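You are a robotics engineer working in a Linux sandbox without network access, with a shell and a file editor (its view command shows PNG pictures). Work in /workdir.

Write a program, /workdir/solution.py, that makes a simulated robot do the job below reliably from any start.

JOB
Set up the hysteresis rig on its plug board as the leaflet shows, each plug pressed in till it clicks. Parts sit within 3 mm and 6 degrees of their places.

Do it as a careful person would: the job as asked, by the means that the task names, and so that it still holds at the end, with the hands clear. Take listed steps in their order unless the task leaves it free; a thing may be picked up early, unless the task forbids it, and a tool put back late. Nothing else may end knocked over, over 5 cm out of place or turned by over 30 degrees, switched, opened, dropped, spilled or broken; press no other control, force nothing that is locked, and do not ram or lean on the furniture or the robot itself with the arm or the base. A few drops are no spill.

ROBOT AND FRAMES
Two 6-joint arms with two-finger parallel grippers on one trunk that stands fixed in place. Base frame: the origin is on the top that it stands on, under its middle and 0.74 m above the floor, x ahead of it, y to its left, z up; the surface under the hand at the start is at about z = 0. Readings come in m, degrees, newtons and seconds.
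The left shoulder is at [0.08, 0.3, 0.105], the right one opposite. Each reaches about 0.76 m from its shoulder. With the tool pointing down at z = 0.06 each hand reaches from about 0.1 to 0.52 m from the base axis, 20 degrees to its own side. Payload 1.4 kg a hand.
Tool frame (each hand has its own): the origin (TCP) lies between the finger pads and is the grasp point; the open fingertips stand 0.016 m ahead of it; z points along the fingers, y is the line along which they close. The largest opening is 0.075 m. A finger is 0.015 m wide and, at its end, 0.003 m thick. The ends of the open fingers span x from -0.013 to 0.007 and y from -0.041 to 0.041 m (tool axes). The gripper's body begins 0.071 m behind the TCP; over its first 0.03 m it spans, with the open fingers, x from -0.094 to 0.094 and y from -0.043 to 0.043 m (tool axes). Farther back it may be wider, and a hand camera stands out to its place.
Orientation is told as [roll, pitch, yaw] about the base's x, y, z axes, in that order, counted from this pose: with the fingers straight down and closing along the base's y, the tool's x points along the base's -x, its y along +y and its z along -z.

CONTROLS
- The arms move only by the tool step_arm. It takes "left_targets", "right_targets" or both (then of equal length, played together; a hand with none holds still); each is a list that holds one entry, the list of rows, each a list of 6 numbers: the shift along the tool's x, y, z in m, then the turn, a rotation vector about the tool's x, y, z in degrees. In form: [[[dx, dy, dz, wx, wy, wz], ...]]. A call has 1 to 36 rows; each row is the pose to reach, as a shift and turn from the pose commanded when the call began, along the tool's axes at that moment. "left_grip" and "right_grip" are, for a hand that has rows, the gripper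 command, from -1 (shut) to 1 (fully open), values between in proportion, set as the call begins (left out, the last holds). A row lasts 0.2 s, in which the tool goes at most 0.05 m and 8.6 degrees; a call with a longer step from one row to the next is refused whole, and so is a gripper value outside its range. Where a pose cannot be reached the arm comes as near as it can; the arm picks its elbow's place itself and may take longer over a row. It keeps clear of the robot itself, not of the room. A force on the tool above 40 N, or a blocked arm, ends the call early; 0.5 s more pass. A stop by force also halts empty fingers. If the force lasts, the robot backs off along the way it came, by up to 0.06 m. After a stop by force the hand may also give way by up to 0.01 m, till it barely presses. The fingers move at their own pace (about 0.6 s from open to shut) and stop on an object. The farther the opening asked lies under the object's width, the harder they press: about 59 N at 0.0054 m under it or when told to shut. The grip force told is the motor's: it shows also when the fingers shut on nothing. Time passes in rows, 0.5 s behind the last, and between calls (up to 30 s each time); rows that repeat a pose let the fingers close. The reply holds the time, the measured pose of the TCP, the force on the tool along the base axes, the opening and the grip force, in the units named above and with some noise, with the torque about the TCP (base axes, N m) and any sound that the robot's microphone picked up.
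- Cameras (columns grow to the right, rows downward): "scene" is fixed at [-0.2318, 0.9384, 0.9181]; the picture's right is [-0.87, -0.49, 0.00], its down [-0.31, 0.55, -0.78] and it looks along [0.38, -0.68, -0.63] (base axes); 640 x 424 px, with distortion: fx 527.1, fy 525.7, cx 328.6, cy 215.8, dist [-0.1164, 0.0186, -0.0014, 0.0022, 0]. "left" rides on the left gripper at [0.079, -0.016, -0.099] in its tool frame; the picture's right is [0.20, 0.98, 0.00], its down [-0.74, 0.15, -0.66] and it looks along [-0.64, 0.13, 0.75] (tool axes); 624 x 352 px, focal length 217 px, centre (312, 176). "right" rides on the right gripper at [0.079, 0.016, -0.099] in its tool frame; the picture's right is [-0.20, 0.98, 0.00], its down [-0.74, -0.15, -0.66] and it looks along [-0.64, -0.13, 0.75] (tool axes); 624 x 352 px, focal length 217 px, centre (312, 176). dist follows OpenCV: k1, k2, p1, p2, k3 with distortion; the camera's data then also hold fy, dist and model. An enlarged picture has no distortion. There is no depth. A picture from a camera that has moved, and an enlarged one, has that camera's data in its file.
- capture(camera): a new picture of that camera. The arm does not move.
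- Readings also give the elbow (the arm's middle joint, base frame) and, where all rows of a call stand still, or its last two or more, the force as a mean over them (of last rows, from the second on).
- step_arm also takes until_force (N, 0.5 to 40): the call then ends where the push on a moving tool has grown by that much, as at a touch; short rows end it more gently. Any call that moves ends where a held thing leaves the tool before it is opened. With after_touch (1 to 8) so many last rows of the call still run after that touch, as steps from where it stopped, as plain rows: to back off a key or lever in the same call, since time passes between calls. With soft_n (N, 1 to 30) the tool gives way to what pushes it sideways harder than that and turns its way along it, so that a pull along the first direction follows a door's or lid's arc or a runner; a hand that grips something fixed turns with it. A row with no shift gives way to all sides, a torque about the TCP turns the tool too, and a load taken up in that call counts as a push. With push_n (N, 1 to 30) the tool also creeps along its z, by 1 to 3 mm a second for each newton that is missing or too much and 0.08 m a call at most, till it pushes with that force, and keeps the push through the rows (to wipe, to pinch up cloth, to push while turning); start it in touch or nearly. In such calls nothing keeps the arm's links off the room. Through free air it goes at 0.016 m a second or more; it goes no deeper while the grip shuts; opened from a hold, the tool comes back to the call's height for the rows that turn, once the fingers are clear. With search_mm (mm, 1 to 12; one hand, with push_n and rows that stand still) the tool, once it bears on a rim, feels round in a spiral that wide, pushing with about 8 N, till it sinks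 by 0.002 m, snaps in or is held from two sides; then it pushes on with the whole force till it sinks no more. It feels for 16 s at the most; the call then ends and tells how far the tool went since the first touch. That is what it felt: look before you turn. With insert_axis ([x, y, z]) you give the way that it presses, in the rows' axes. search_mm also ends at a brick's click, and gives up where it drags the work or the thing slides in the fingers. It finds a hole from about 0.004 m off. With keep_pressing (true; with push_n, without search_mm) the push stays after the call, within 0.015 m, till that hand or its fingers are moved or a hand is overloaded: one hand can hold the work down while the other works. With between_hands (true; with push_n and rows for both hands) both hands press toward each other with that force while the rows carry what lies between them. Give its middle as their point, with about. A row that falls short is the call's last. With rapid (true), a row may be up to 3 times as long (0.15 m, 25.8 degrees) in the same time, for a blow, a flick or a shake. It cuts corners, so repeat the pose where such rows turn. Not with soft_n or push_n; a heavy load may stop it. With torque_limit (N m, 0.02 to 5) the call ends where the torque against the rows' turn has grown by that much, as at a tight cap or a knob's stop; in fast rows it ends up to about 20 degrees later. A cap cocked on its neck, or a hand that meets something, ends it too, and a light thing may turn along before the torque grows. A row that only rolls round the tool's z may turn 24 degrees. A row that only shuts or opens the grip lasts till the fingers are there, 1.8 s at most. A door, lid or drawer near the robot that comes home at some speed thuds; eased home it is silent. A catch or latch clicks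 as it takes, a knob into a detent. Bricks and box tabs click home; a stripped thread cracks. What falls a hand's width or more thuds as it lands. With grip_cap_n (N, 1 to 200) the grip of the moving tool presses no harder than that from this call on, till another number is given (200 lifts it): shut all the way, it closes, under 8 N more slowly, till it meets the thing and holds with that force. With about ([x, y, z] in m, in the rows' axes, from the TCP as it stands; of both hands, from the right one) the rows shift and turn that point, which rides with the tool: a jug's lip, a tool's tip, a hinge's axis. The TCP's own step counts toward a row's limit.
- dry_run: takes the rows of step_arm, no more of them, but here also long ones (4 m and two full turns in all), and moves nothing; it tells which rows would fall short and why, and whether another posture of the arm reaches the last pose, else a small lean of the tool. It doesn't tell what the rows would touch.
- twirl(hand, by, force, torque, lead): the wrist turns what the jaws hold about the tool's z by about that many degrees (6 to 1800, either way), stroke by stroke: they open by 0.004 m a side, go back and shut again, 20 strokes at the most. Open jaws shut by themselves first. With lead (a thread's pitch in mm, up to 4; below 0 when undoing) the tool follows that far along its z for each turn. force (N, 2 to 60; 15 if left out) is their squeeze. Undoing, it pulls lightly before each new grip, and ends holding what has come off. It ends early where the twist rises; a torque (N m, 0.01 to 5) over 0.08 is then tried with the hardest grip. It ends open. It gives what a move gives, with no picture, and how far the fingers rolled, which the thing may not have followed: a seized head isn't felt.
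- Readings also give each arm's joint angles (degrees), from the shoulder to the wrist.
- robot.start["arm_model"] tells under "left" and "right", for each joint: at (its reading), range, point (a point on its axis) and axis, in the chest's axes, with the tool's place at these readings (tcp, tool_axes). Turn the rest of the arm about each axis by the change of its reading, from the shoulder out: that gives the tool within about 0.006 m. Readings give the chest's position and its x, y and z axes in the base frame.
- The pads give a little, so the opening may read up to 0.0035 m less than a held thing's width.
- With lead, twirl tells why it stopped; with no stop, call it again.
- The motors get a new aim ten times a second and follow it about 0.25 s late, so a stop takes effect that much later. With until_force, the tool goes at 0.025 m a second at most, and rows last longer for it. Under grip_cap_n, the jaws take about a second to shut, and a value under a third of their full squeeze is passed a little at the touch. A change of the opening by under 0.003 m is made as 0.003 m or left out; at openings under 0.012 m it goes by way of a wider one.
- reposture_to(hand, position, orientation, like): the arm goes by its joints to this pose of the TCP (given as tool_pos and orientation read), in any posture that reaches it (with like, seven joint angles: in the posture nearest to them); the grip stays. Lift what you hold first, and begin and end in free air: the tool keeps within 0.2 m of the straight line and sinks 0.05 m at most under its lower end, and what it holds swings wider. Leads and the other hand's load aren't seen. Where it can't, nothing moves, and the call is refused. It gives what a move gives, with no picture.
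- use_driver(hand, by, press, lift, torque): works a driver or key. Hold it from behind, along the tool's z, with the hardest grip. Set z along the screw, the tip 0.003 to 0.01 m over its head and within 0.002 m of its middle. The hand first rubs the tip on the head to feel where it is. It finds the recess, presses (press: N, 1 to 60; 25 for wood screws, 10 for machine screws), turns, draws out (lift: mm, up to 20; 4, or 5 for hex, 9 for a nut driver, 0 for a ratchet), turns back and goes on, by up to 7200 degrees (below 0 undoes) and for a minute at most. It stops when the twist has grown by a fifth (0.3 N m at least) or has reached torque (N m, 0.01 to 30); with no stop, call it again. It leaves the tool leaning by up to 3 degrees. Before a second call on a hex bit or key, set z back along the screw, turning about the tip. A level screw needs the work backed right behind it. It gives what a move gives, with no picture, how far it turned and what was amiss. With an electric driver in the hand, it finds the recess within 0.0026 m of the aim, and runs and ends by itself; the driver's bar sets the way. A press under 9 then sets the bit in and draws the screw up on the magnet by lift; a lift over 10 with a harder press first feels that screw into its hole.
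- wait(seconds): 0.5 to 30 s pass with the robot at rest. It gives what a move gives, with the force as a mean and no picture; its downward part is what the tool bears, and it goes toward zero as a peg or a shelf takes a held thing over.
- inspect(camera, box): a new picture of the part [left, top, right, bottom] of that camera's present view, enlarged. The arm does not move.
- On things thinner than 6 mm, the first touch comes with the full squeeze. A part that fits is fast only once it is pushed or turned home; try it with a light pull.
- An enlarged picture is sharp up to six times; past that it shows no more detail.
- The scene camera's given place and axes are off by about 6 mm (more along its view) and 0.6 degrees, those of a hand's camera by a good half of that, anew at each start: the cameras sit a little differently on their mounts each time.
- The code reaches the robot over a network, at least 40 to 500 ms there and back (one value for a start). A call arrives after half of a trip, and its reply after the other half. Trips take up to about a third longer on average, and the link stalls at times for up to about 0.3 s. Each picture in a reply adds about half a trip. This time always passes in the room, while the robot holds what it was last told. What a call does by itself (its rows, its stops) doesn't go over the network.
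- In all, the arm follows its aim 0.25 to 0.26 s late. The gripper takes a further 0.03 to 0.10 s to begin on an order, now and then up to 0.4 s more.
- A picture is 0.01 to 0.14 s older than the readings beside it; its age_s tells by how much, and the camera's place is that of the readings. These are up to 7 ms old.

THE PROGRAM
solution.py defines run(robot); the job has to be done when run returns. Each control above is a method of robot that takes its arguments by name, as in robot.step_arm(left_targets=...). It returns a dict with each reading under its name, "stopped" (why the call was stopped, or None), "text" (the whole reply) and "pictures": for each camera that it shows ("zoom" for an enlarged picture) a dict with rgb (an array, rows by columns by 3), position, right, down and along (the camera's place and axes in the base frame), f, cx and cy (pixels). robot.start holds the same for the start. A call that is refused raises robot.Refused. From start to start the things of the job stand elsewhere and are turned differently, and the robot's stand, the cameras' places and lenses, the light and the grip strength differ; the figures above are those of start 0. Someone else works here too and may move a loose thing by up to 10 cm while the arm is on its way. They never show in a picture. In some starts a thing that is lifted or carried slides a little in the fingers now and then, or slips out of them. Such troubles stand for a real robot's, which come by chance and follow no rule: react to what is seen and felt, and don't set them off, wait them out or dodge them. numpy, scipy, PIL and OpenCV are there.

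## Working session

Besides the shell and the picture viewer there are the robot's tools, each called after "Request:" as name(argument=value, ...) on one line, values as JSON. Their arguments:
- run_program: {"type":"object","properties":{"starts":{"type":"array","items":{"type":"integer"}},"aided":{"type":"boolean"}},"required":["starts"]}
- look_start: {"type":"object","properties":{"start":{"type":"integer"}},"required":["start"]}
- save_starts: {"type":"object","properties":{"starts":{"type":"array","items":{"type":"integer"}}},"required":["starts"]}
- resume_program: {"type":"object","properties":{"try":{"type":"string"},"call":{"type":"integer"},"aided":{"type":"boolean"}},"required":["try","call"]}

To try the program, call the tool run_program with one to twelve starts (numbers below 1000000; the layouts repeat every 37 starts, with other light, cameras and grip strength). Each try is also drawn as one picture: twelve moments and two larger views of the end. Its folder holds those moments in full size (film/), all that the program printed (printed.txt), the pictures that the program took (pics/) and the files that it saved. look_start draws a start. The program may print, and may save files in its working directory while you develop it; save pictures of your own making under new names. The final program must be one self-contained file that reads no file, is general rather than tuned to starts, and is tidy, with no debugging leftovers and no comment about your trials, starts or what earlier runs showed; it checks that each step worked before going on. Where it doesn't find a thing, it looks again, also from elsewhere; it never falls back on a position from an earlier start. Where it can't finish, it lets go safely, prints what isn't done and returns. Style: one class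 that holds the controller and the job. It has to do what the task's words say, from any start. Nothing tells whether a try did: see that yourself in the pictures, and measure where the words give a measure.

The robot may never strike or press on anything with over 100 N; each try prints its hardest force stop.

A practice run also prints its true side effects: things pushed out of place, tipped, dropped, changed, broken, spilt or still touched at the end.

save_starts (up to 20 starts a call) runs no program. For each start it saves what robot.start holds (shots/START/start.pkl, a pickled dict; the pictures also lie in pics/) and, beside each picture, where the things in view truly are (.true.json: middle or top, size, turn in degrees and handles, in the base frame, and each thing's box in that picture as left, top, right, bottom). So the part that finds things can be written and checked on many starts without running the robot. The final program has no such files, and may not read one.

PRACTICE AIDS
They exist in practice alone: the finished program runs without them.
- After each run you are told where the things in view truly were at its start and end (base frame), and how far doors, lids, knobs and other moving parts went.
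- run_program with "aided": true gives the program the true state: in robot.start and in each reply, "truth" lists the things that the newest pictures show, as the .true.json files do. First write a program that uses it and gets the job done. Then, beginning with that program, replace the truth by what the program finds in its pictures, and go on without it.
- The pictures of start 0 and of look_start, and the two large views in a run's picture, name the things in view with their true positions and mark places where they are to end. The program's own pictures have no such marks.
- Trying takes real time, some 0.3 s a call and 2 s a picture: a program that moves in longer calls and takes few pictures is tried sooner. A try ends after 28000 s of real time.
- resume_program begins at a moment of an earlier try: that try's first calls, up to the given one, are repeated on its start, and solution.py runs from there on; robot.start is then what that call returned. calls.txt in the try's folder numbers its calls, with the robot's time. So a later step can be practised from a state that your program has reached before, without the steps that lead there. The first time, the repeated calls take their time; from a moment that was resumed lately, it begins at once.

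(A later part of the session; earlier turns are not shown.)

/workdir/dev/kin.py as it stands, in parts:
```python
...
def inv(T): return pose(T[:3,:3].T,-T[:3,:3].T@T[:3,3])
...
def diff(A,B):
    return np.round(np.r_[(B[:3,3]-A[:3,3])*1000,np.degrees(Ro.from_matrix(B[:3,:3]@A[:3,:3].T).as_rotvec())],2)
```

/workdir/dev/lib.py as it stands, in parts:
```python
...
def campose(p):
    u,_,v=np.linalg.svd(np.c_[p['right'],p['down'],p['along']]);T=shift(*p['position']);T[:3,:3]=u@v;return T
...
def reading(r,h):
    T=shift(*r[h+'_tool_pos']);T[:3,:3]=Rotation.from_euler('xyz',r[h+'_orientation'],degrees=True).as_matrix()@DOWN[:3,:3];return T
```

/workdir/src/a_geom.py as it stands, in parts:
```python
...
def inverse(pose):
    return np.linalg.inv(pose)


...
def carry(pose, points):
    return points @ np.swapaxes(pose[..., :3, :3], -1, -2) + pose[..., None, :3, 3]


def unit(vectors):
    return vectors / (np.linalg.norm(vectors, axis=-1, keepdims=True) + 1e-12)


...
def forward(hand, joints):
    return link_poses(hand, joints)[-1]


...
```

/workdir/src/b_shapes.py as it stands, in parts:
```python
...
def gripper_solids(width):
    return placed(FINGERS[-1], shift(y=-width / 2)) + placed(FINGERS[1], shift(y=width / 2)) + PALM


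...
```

View /workdir/viz/a.png

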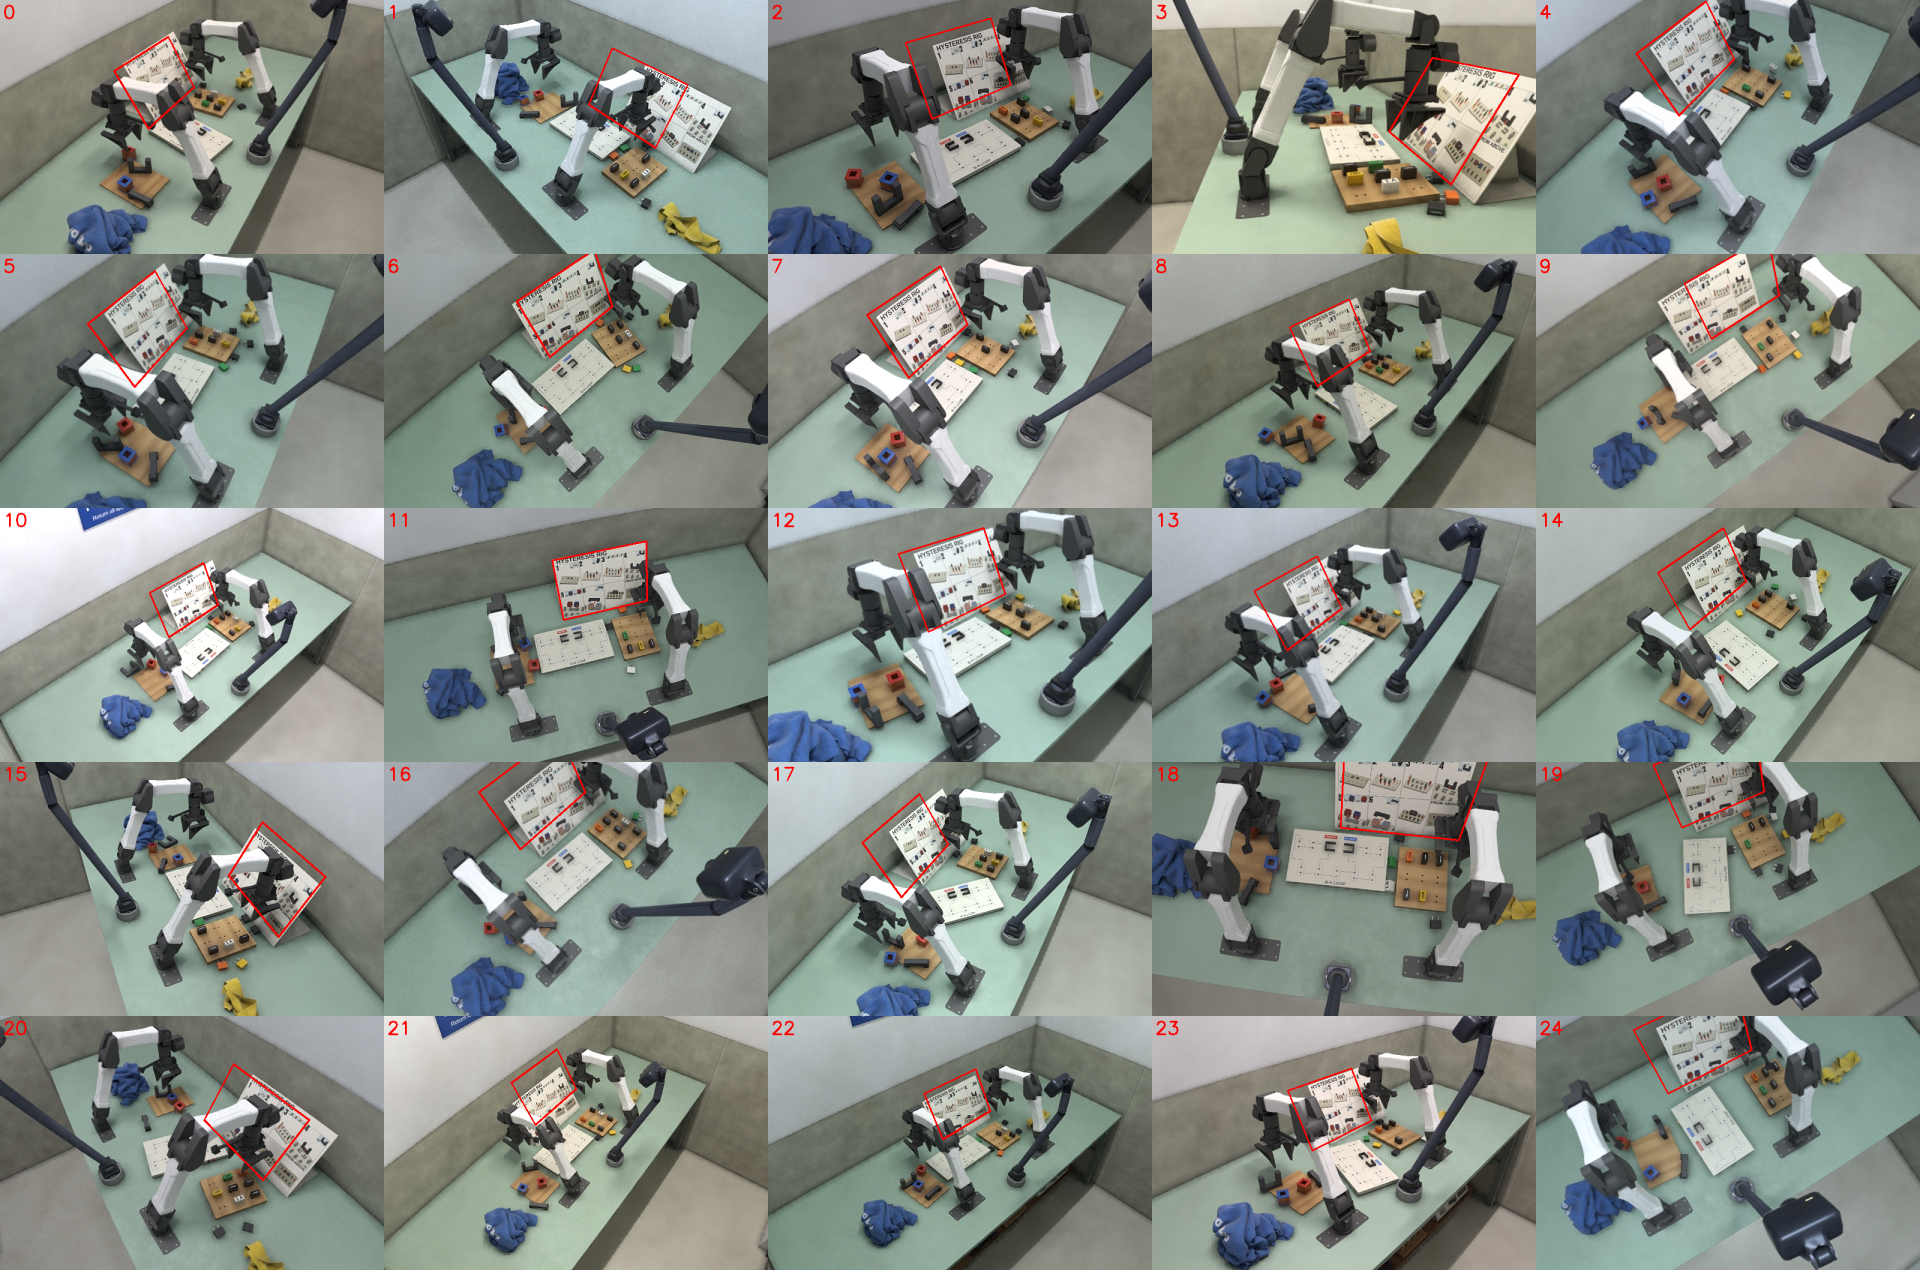

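```bash
cd /workdir
cat > dev/t6.py <<'E'
exec(open('/workdir/dev/lib.py').read())
d=pickle.load(open('shots/0/start.pkl','rb'));M=inverse(reading(d,'right'))@campose(d['pictures']['right'])
rng=np.random.default_rng(1)
Q=np.round(rng.uniform([-50,-50,30,0,-50,-110],[80,40,150,84,50,110],(150000,6)))
T=forward('right',Q);pts=np.concatenate([s.corners for s in gripper_solids(.02)+CAMERA['right']]+[np.array([[-.043+.1*np.cos(a),.1*np.sin(a),z] for a in np.arange(8)*np.pi/4 for z in(-.13,-.2)])])
ok=(T[:,2,3]>.125)&(T[:,2,2]<-.3)&(T[:,0,3]<.42)&(T[:,0,3]>.1);Q,T=Q[ok],T[ok];P=carry(T,pts)
ok=(P[...,2].min(1)>.115)&(P[...,1].max(1)<-.05)&((P[...,0]-.55*P[...,2]).max(1)<.385)&(P[...,0].min(1)>.08)&(np.hypot(P[...,0]-.06,P[...,1]+.3).min(1)>.12);Q,T=Q[ok][:9000],T[ok][:9000];print(len(Q))
X,Y=np.meshgrid(np.arange(.1,.56,.03),np.arange(-.58,.12,.03));G=np.c_[X.ravel(),Y.ravel(),0*X.ravel()+.015]
C=T@M;c=carry(np.linalg.inv(C),G);u=c[...,:2]/c[...,2:]*216.6+[312,176]
ray=unit(C[:,None,:3,3]-G)
q=(c[...,2]>.1)*(u[...,0]>15)*(u[...,0]<609)*(u[...,1]>10)*(u[...,1]<160)*np.clip((ray[...,2]-.45)/.3,0,1)*np.clip((.5-c[...,2])/.22,0,1)
def val(S):
    w=q[S];n=w.sum(0);m=(w[...,None]*ray[S]).sum(0)/(n[:,None]+1e-6);sp=np.sqrt(np.maximum(0,1-(m**2).sum(1)))
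    return ((1-np.exp(-n*.9))+.6*np.minimum(sp/.3,1)).mean()+.02*np.minimum(Q[S][:,3:].std(0)/[20,25,70],1).sum()
S=list(range(7))
for it in range(3):
    for k in range(7):
        cand=[S[k]]+list(rng.choice(len(Q),2500));S[k]=cand[int(np.argmax([val(S[:k]+[c]+S[k+1:]) for c in cand]))]
    print(val(S))
best=min(itertools.permutations(S),key=lambda p:np.abs(np.diff(np.r_[[[0,25,73,82,0,0]],Q[list(p)]],axis=0)).sum())
for i in best: print(Q[i].astype(int).tolist(),T[i,:3,3],C[i,:3,3])
print((q[S]>.3).sum(0).reshape(X.shape).T)
E
python3 dev/t6.py
```

```text
7685
1.0607240143999386
1.0696127030748
1.0784958082049152
[18, 2, 91, 74, -3, 92] [ 0.39 -0.23  0.18] [ 0.38 -0.32  0.27]
[5, -6, 107, 69, 9, 101] [ 0.36 -0.34  0.15] [ 0.34 -0.41  0.26]
[-21, 5, 110, 83, -34, -24] [ 0.28 -0.27  0.14] [ 0.24 -0.27  0.26]
[-12, 9, 91, 72, 1, -55] [ 0.38 -0.34  0.14] [ 0.35 -0.25  0.23]
[8, -2, 89, 83, -12, -44] [ 0.31 -0.2   0.21] [ 0.24 -0.16  0.31]
[19, 6, 68, 84, -11, -63] [ 0.35 -0.13  0.27] [ 0.28 -0.09  0.37]
[30, -12, 120, 26, 38, -74] [ 0.42 -0.17  0.18] [ 0.34 -0.08  0.19]
[[0 0 0 0 1 0 0 0 1 1 1 1 2 2 0 0 0 0 0 0 0 0 0 0]
 [0 0 0 0 0 2 3 2 2 2 2 2 2 2 0 0 0 0 0 0 0 0 0 0]
 [0 0 0 0 0 3 3 3 2 2 4 4 3 3 1 0 0 0 0 0 0 0 0 0]
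 [0 0 0 0 0 2 3 3 3 3 4 4 4 3 3 0 0 0 0 0 0 0 0 0]
 [0 0 0 0 0 2 2 3 3 5 4 4 4 4 3 2 0 0 0 0 0 0 0 0]
 [0 0 0 0 0 2 2 3 3 4 3 4 4 4 4 2 1 0 0 0 0 0 0 0]
 [0 0 0 0 0 2 2 2 3 3 3 4 4 4 4 4 2 0 0 0 0 0 0 0]
 [0 0 0 0 0 2 2 2 2 3 3 3 4 4 4 4 3 2 0 0 0 0 0 0]
 [0 0 0 0 0 2 2 2 2 3 4 4 4 4 4 4 3 3 2 0 0 0 0 0]
 [0 0 0 0 0 2 2 2 2 3 5 4 5 5 4 4 4 3 3 0 0 0 0 0]
 [0 0 0 0 0 1 2 2 3 3 3 4 4 5 4 4 4 3 3 2 0 0 0 0]
 [0 0 0 0 0 0 2 2 2 3 3 3 4 5 4 4 4 3 3 3 1 0 0 0]
 [0 0 0 0 0 0 2 2 2 3 3 2 4 4 4 4 4 4 3 3 3 0 0 0]
 [0 0 0 0 0 0 2 2 2 2 3 2 2 4 4 4 4 4 3 3 2 2 0 0]
 [0 0 0 0 0 0 2 2 2 2 2 4 2 3 4 4 4 4 3 2 2 2 2 0]
 [0 0 0 0 0 0 2 2 2 2 2 3 2 2 2 3 4 3 2 2 2 2 2 2]]
```

```bash
cd /workdir; ls -la . src dev data runs viz | head -150
```

```text
.:
total 52
drwxr-xr-x 10 agent agent 4096 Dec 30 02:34 .
drwxr-xr-x 22 root  root  4096 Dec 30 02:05 ..
drwxr-xr-x  2 agent agent 4096 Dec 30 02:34 data
drwxr-xr-x  2 agent agent 4096 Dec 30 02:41 dev
drwxr-xr-x  2 agent agent 4096 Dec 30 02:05 pics
drwxr-xr-x  9 agent agent 4096 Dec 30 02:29 runs
drwxr-xr-x 27 agent agent 4096 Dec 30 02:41 shots
-rw-r--r--  1 agent agent 5151 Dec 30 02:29 solution.py
drwxr-xr-x  2 agent agent 4096 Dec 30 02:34 src
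drwxr-xr-x  3 agent agent 4096 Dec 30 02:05 start0
drwxr-xr-x  2 agent agent 4096 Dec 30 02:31 viz

data:
total 160
drwxr-xr-x  2 agent agent  4096 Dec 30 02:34 .
drwxr-xr-x 10 agent agent  4096 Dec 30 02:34 ..
-rw-r--r--  1 agent agent 84093 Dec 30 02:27 cal11.pkl
-rw-r--r--  1 agent agent 66838 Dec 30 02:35 fac11.pkl

dev:
total 68
drwxr-xr-x  2 agent agent 4096 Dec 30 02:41 .
drwxr-xr-x 10 agent agent 4096 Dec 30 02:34 ..
-rwxr-xr-x  1 agent agent   75 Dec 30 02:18 build.sh
-rw-r--r--  1 agent agent 2053 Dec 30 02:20 e1.py
-rw-r--r--  1 agent agent 2084 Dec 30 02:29 fitarm.py
-rw-r--r--  1 agent agent 2005 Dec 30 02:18 kin.py
-rw-r--r--  1 agent agent 2890 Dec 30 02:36 lib.py
-rw-r--r--  1 agent agent  535 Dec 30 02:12 mont.py
-rw-r--r--  1 agent agent 2961 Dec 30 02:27 pnp.py
-rw-r--r--  1 agent agent 1586 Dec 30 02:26 rect.py
-rw-r--r--  1 agent agent  869 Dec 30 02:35 t1.py
-rw-r--r--  1 agent agent  694 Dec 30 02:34 t2.py
-rw-r--r--  1 agent agent 1704 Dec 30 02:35 t3.py
-rw-r--r--  1 agent agent 1057 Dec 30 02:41 t4.py
-rw-r--r--  1 agent agent  715 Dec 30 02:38 t5.py
-rw-r--r--  1 agent agent 1756 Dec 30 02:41 t6.py
-rw-r--r--  1 agent agent 1093 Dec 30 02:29 x1.py

runs:
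total 36
drwxr-xr-x  9 agent agent 4096 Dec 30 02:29 .
drwxr-xr-x 10 agent agent 4096 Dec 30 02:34 ..
drwxr-xr-x  3 agent agent 4096 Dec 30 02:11 002_start1
drwxr-xr-x  4 agent agent 4096 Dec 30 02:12 003_start1
drwxr-xr-x  4 agent agent 4096 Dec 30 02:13 004_start11
drwxr-xr-x  4 agent agent 4096 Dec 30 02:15 005_start11
drwxr-xr-x  4 agent agent 4096 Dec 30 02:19 006_start11
drwxr-xr-x  4 agent agent 4096 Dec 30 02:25 007_start11
drwxr-xr-x  4 agent agent 4096 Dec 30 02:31 008_start3

src:
total 36
drwxr-xr-x  2 agent agent 4096 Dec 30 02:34 .
drwxr-xr-x 10 agent agent 4096 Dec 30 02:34 ..
-rw-r--r--  1 agent agent 5203 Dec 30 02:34 a_geom.py
-rw-r--r--  1 agent agent 9593 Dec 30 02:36 b_shapes.py
-rw-r--r--  1 agent agent 7318 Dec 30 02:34 c_vision.py

viz:
total 10496
drwxr-xr-x  2 agent agent    4096 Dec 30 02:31 .
drwxr-xr-x 10 agent agent    4096 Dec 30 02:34 ..
-rw-r--r--  1 agent agent 3753940 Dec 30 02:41 a.png
-rw-r--r--  1 agent agent 2238871 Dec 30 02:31 b.png
-rw-r--r--  1 agent agent 2476048 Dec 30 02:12 m0.png
-rw-r--r--  1 agent agent 2261437 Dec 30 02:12 m1.png
```

```bash
cd /workdir; cat src/a_geom.py; cat src/b_shapes.py
```

```text
"""Sets up the hysteresis rig on its plug board.

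Poses are 4 x 4 matrices in the table's frame, in metres; shapes are written in millimetres and angles in degrees.
"""
import itertools
from types import SimpleNamespace as Record

import cv2
import numpy as np
from scipy.spatial import ConvexHull
from scipy.spatial.transform import Rotation

MM = 1e-3
DEG = np.pi / 180
HANDS = ("left", "right")
SIDE = {"left": 1, "right": -1}
OTHER = {"left": "right", "right": "left"}


# ---------------------------------------------------------------- poses

def shift(x=0.0, y=0.0, z=0.0):
    pose = np.eye(4)
    pose[:3, 3] = x, y, z
    return pose


def turn(axis, degrees):
    """Rotation about axis 0, 1 or 2; an array of angles gives an array of poses."""
    angle = np.asarray(degrees, float) * DEG
    pose = np.zeros(angle.shape + (4, 4))
    i, j = (axis + 1) % 3, (axis + 2) % 3
    pose[..., axis, axis] = pose[..., 3, 3] = 1
    pose[..., i, i] = pose[..., j, j] = np.cos(angle)
    pose[..., j, i] = np.sin(angle)
    pose[..., i, j] = -np.sin(angle)
    return pose


def inverse(pose):
    return np.linalg.inv(pose)


def pose_of(twist):
    """Pose from a shift and a rotation vector."""
    pose = shift(*twist[:3])
    pose[:3, :3] = cv2.Rodrigues(np.array(twist[3:], float))[0]
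    return pose


def twist_of(pose):
    return np.r_[pose[:3, 3], Rotation.from_matrix(pose[:3, :3]).as_rotvec()]


def apart(a, b):
    """Distance and angle between two poses."""
    twist = twist_of(inverse(a) @ b)
    return np.linalg.norm(twist[:3]), np.linalg.norm(twist[3:]) / DEG


def carry(pose, points):
    return points @ np.swapaxes(pose[..., :3, :3], -1, -2) + pose[..., None, :3, 3]


def unit(vectors):
    return vectors / (np.linalg.norm(vectors, axis=-1, keepdims=True) + 1e-12)


def stiffness(millimetres, degrees):
    """Information matrix of a pose from its standard deviations, given for all axes or for each."""
    return np.diag(np.r_[np.ones(3) * millimetres * MM, np.ones(3) * degrees * DEG] ** -2.0)


def loosened(information, slack):
    """What is left of a measurement's information when its viewpoint has this slack (an information matrix)."""
    return information - information @ np.linalg.solve(information + slack, information)


DOWN = turn(1, 180)


# ---------------------------------------------------------------- the arms

UPPER_ARM, FOREARM, FOREARM_BEND, WRIST, HAND, CRANK = 0.264, 0.2523, 13.77, 0.0739, 0.1666, 0.043
JOINT_LOW = np.array([-100, -85, 8, -88, -88, -118.0])
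JOINT_HIGH = np.array([100, 110, 170, 88, 88, 118.0])
LINK_MASSES = ((1, 1.2, 0.13), (2, 1.0, 0.125), (3, 0.45, 0.06), (4, 0.4, 0.03), (5, 0.7, 0.075))


def arm_root(hand):
    return np.array([0.06, 0.3 * SIDE[hand], 0.105])


def link_poses(hand, joints):
    """Poses of the six links and of the tool."""
    q = np.moveaxis(np.asarray(joints, float), -1, 0)
    steps = (shift(*arm_root(hand)) @ turn(2, q[0]), shift(x=0.02) @ turn(1, q[1]),
             shift(z=UPPER_ARM) @ turn(1, q[2] - FOREARM_BEND), shift(z=FOREARM) @ turn(1, q[3] + FOREARM_BEND),
             shift(z=WRIST) @ turn(0, q[4]), turn(2, -q[5]), shift(CRANK, 0, HAND))
    return list(itertools.accumulate(steps, np.matmul))


def forward(hand, joints):
    return link_poses(hand, joints)[-1]


def backward(hand, tool):
    """Joint angles for one tool pose or many; NaN where the arm is too short."""
    wrist = tool[..., :3, 3] - HAND * tool[..., :3, 2] - CRANK * tool[..., :3, 0] - arm_root(hand)
    swing = np.arctan2(wrist[..., 1], wrist[..., 0]) / DEG
    local = turn(2, -swing) @ tool
    lean = -np.arcsin(np.clip(local[..., 1, 2], -1, 1)) / DEG
    pitch = np.arctan2(local[..., 0, 2], local[..., 2, 2]) % (2 * np.pi)
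    rest = turn(0, -lean) @ turn(1, -pitch / DEG) @ local
    roll = -np.arctan2(rest[..., 1, 0], rest[..., 0, 0]) / DEG
    out = np.hypot(wrist[..., 0], wrist[..., 1]) - 0.02 - WRIST * np.sin(pitch)
    up = wrist[..., 2] - WRIST * np.cos(pitch)
    cosine = (out ** 2 + up ** 2 - UPPER_ARM ** 2 - FOREARM ** 2) / (2 * UPPER_ARM * FOREARM)
    bend = np.arccos(np.where(abs(cosine) < 1, cosine, np.nan))
    shoulder = (np.arctan2(out, up) - np.arctan2(FOREARM * np.sin(bend), UPPER_ARM + FOREARM * np.cos(bend))) / DEG
    elbow = bend / DEG + FOREARM_BEND
    return np.stack([swing, shoulder, elbow, pitch / DEG - shoulder - elbow, lean, roll], -1)


def joint_room(joints):
    """Degrees left to the nearest joint limit; a nearly straight elbow counts as one."""
    room = np.minimum(joints - JOINT_LOW, JOINT_HIGH - joints)
    room[..., 2] = np.minimum(room[..., 2], joints[..., 2] - FOREARM_BEND - 14)
    return np.nan_to_num(room.min(-1), nan=-99)


def gravity_torques(hand, joints):
    links = link_poses(hand, joints)
    torques = np.zeros(np.shape(joints))
    for joint, column in ((1, 1), (2, 1), (3, 1), (4, 0)):
        axis = links[joint][..., :3, column]
        for link, mass, along in LINK_MASSES[joint - 1:]:
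            lever = links[link][..., :3, 3] + along * links[link][..., :3, 2] - links[joint][..., :3, 3]
            torques[..., joint] += 9.81 * mass * (axis[..., 1] * lever[..., 0] - axis[..., 0] * lever[..., 1])
    return torques


# ---------------------------------------------------------------- shapes

CORNERS = np.array(list(itertools.product((-1, 1), repeat=3)), float)
OUTLINE, CREASE, DARK_INSIDE, DARK_LINE = range(4)


def convex(points):
    """A convex solid as its corners and twelve outward planes."""
    points = np.array(points, float)
    planes = np.unique(ConvexHull(points).equations.round(6), axis=0)
    return Record(corners=points, planes=planes[np.arange(12) % len(planes)])


def placed(solids, pose):
    back = inverse(pose)
    return [Record(corners=carry(pose, s.corners), planes=s.planes @ back) for s in solids]


def clearance(points, solids):
    """How far each point lies outside of the nearest solid (a lower bound, negative inside)."""
    result = np.full(points.shape[:-1], 1.0)
    low, high = points.reshape(-1, 3).min(0) - 0.03, points.reshape(-1, 3).max(0) + 0.03
    for solid in solids:
        a, b = solid.corners.min(0), solid.corners.max(0)
        if (a > high).any() or (b < low).any():
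            continue
        near = ((points > a - 0.03) & (points < b + 0.03)).all(-1)
        result[near] = np.minimum(result[near], (points[near] @ solid.planes[:, :3].T + solid.planes[:, 3]).max(-1))
    return result


def hidden(eye, points, solids, margin=0.0, short=0.0):
    """Which points cannot be seen from the eye; the solids grow by margin and the sight lines stop short."""
    result = np.zeros(len(points), bool)
    rays = points - eye
    length = np.linalg.norm(rays, axis=1)
    rays = rays / length[:, None]
    for solid in solids:
        middle = solid.corners.mean(0)
        radius = np.linalg.norm(solid.corners - middle, axis=1).max() + 2 * max(margin, 0)
        along = rays @ (middle - eye)
        near = np.flatnonzero(((middle - eye) @ (middle - eye) - along ** 2 < radius ** 2)
                              & (along - radius < length) & ~result)
        if len(near):
            height = solid.planes[:, :3] @ eye + solid.planes[:, 3] - margin
            slope = rays[near] @ solid.planes[:, :3].T + 1e-12
            enter = np.where(slope < 0, -height / slope, 0.004).max(1)
            leave = np.where(slope > 0, -height / slope, 9).min(1)
            result[near] = enter < np.minimum(leave, length[near] - short)
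    return result


def stroke(path, kind, step=4.0):
    """Marks along a printed line or colour border; the dark side of a border is on the left."""
    marks = []
    for a, b in zip(np.array(path[:-1], float), np.array(path[1:], float)):
        count = max(1, round(np.linalg.norm(b - a) / step))
        marks += [np.r_[(a + (b - a) * (i + 0.5) / count) * MM, unit(b - a), kind] for i in range(count)]
    return marks


def frame(x0, x1, y0, y1, z):
    return [(x0, y0, z), (x1, y0, z), (x1, y1, z), (x0, y1, z), (x0, y0, z)]


def dot(x, y, z, radius):
    return [np.r_[np.array([x + radius * np.cos(a), y + radius * np.sin(a), z]) * MM, -np.sin(a), np.cos(a), 0, DARK_INSIDE]
            for a in np.arange(8) * np.pi / 4]


def build(blocks, marks=(), step=2.5, **extra):
    """A shape from blocks (x0, x1, y0, y1, z0, z1, edge radius, colour) and marks printed on faces that look up."""
    spans = np.sort(np.array([b[:6] for b in blocks], float).reshape(-1, 3, 2), axis=2) * MM
    middles, halves = spans.mean(2), (spans[..., 1] - spans[..., 0]) / 2
    solids = [convex(m + h * CORNERS) for m, h in zip(middles, halves)]
    edges, colours = [], []
    for middle, half, block in zip(middles, halves, blocks):
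        radius = block[6] * MM
        for axis, s, t in itertools.product(range(3), (-1, 1), (-1, 1)):
            along, a, b = np.eye(3)[axis], s * np.eye(3)[(axis + 1) % 3], t * np.eye(3)[(axis + 2) % 3]
            length = 2 * (half[axis] - radius)
            count = round(length / (step * MM))
            for i in range(count):
                point = middle + (a + b) * half + along * length * ((i + 0.5) / count - 0.5)
                probes = point + 0.2 * MM * np.array([a - b, b - a, a + b])
                if (abs(probes[:, None] - middles) < halves).all(2).any():
                    continue
                edges.append(np.r_[point - (a + b) * radius, along, a, b, radius])
                colours.append(block[7])
    corners = np.concatenate([s.corners for s in solids])
    return Record(solids=solids, edges=np.array(edges), colours=np.array(colours), marks=np.array(marks).reshape(-1, 7),
                  corners=corners, middle=(corners.min(0) + corners.max(0)) / 2, blocks=blocks, **extra)


BOARD_TOP, BLOCK_TOP, TRAY_TOP = 26, 20, 8
SOCKETS = {"link": [(-92, 40), (92, 40), (-60, -52), (0, -52), (60, -52)],
           "white": [(-140, 40)], "yellow": [(-120, -52)], "orange": [(140, 40)], "green": [(120, -52)]}
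CRADLE_Y, LEG_X = 40, 34
BLOCK_SOCKETS = list(itertools.product((-52, 0, 52), (-66, 0, 66)))


def board_shape():
    z = BOARD_TOP
    blocks = [(-165, 165, -95, 95, 10, z, 0, "white")]
    wires = [[(-116, -61.5), (-64, -61.5)], [(-56, -61.5), (-4, -61.5)], [(4, -42.5), (56, -42.5)], [(64, -61.5), (116, -61.5)]]
    marks = []
    for s in (-1, 1):
        blocks += [(s * 44.7, s * 49.5, 24.5, 55.5, z, 38, 0, "dark"), (s * 14, s * 44.7, 24.5, 29.3, z, 38, 0, "dark"),
                   (s * 14, s * 44.7, 50.7, 55.5, z, 38, 0, "dark")]
        wires += [[(s * x, y) for x, y in wire] for wire in (
            [(140, 54), (140, 72), (157, 72), (157, -15), (120, -15), (120, -38)], [(88, 49.5), (56, 49.5)],
            [(136, 30.5), (96, 30.5)], [(34, 18), (34, -5), (60, -5), (60, -38)])]
        marks += stroke(frame(s * 34 - 22, s * 34 + 22, 71, 83, z), DARK_INSIDE)
    for wire in wires:
        marks += stroke([(x, y, z) for x, y in wire], DARK_LINE)
    for x, y in sum(SOCKETS.values(), []):
        marks += dot(x, y - 9.5, z, 2.1) + dot(x, y + 9.5, z, 2.1)
    return build(blocks, marks, step=5)


def block_shape():
    marks = [m for x, y in BLOCK_SOCKETS for d in (-9.5, 9.5) for m in dot(x, y + d, BLOCK_TOP, 2.3)]
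    return build([(-85, 85, -105, 105, 0, BLOCK_TOP, 0, "wood")], marks, step=5)


def plug_shape(colour):
    pins = [(-2, 2, y - 2, y + 2, -14, 0, 1.9, "metal") for y in (-9.5, 9.5)]
    return build([(-9, 9, -18, 18, 0, 28, 1.5, colour)] + pins, step=2)


def coil_shape(colour):
    blocks = []
    for z0, z1, outer, radius, tint in ((-20, -17, 21.5, 0, colour), (-17, 17, 20, 0, "copper"), (17, 20, 21.5, 0, colour)):
        for s in (-1, 1):
            blocks += [(-outer, outer, s * 11, s * outer, z0, z1, radius, tint), (s * 11, s * outer, -11, 11, z0, z1, radius, tint)]
    return build(blocks)


def core_shape():
    return build([(-44, 44, -10, 10, 0, 20, 0, "dark")] + [(s * 24, s * 44, -10, 10, 20, 70, 0, "dark") for s in (-1, 1)])


def yoke_shape():
    blocks = [(-44, 44, -10, 10, 0, 20, 0, "dark")]
    for s in (-1, 1):
        blocks += [(s * 45, s * 48, -14, 14, -7, 10, 0, "dark")]
        blocks += [(s * 26, s * 45, t * 11, t * 14, -7, 10, 0, "dark") for t in (-1, 1)]
    return build(blocks)


SHAPES = {"board": board_shape(), "block": block_shape(), "tray": build([(-85, 85, -105, 105, 0, TRAY_TOP, 0, "wood")], step=5),
          "link": plug_shape("dark"), "core": core_shape(), "yoke": yoke_shape(),
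          **{colour: plug_shape(colour) for colour in ("white", "yellow", "orange", "green")},
          **{colour: coil_shape(colour) for colour in ("red", "blue")}}


def finger_solids(side):
    """A finger whose pad lies at y = 0, from its cross-sections (z, back edge, thickness)."""
    sections = ((16, -5, 3), (-14, -32, 8), (-38, -57, 17.5), (-53, -94, 23), (-69, -94, 25))
    return [convex([np.array([x, side * y, z]) * MM for z, back, thick in pair for x in (back, 7) for y in (0, thick)])
            for pair in zip(sections, sections[1:])]


def cuboid(x0, x1, y0, y1, z0, z1):
    return convex(np.array(list(itertools.product((x0, x1), (y0, y1), (z0, z1)))) * MM)


FINGERS = {side: finger_solids(side) for side in (-1, 1)}
PALM = [cuboid(-94, 7, -43, 43, -90, -60), cuboid(-94, -14, -29, 29, -195, -90)]
CAMERA = {hand: [cuboid(68, 97, -16 * s - 14, -16 * s + 14, -123, -94)] for hand, s in SIDE.items()}
STALK = {hand: [cuboid(-14, 68, -8 * s - 12, -8 * s + 12, -124, -104)] for hand, s in SIDE.items()}


def gripper_solids(width):
    return placed(FINGERS[-1], shift(y=-width / 2)) + placed(FINGERS[1], shift(y=width / 2)) + PALM


def fingers_shape(width, sections=((15.5, -4, 2.5), (0, -19, 5.2), (-14, -32, 8), (-25, -42, 12), (-45, -70, 20)), front=7, recess=(0, 0, 0, 0.4, 2.2)):
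    """The two fingers' edges that the hand's camera sees, from their cross-sections (z, back edge, thickness)."""
    edges = []
    for side in (-1, 1):
        rings = np.array([[(front, r, z), (front, thick, z), (back, thick, z), (back, r, z)] for (z, back, thick), r in zip(sections, recess)], float)
        rings[..., 1] = (rings[..., 1] + width / MM / 2) * side
        lines = [(rings[0, 0], rings[0, 1], (1, 0, 0), (0, 0, 1)), (rings[0, 0], rings[0, 3], (0, -side, 0), (0, 0, 1))]
        for a, b in zip(rings, rings[1:]):
            lines += [(a[1], b[1], (1, 0, 0), unit(np.cross(a[1] - b[1], (side, 0, 0)))),
                      (a[3], b[3], (0, -side, 0), unit(np.cross(a[3] - b[3], (0, 1, 0))))]
        for start, end, a, b in lines:
            count = max(2, round(np.linalg.norm(end - start) / 1.5))
            edges += [np.r_[(start + (end - start) * (i + 0.5) / count) * MM, unit(end - start), a, b, 0] for i in range(count)]
    return Record(edges=np.array(edges), colours=np.full(len(edges), "dark"), marks=np.zeros((0, 7)), solids=[])
```

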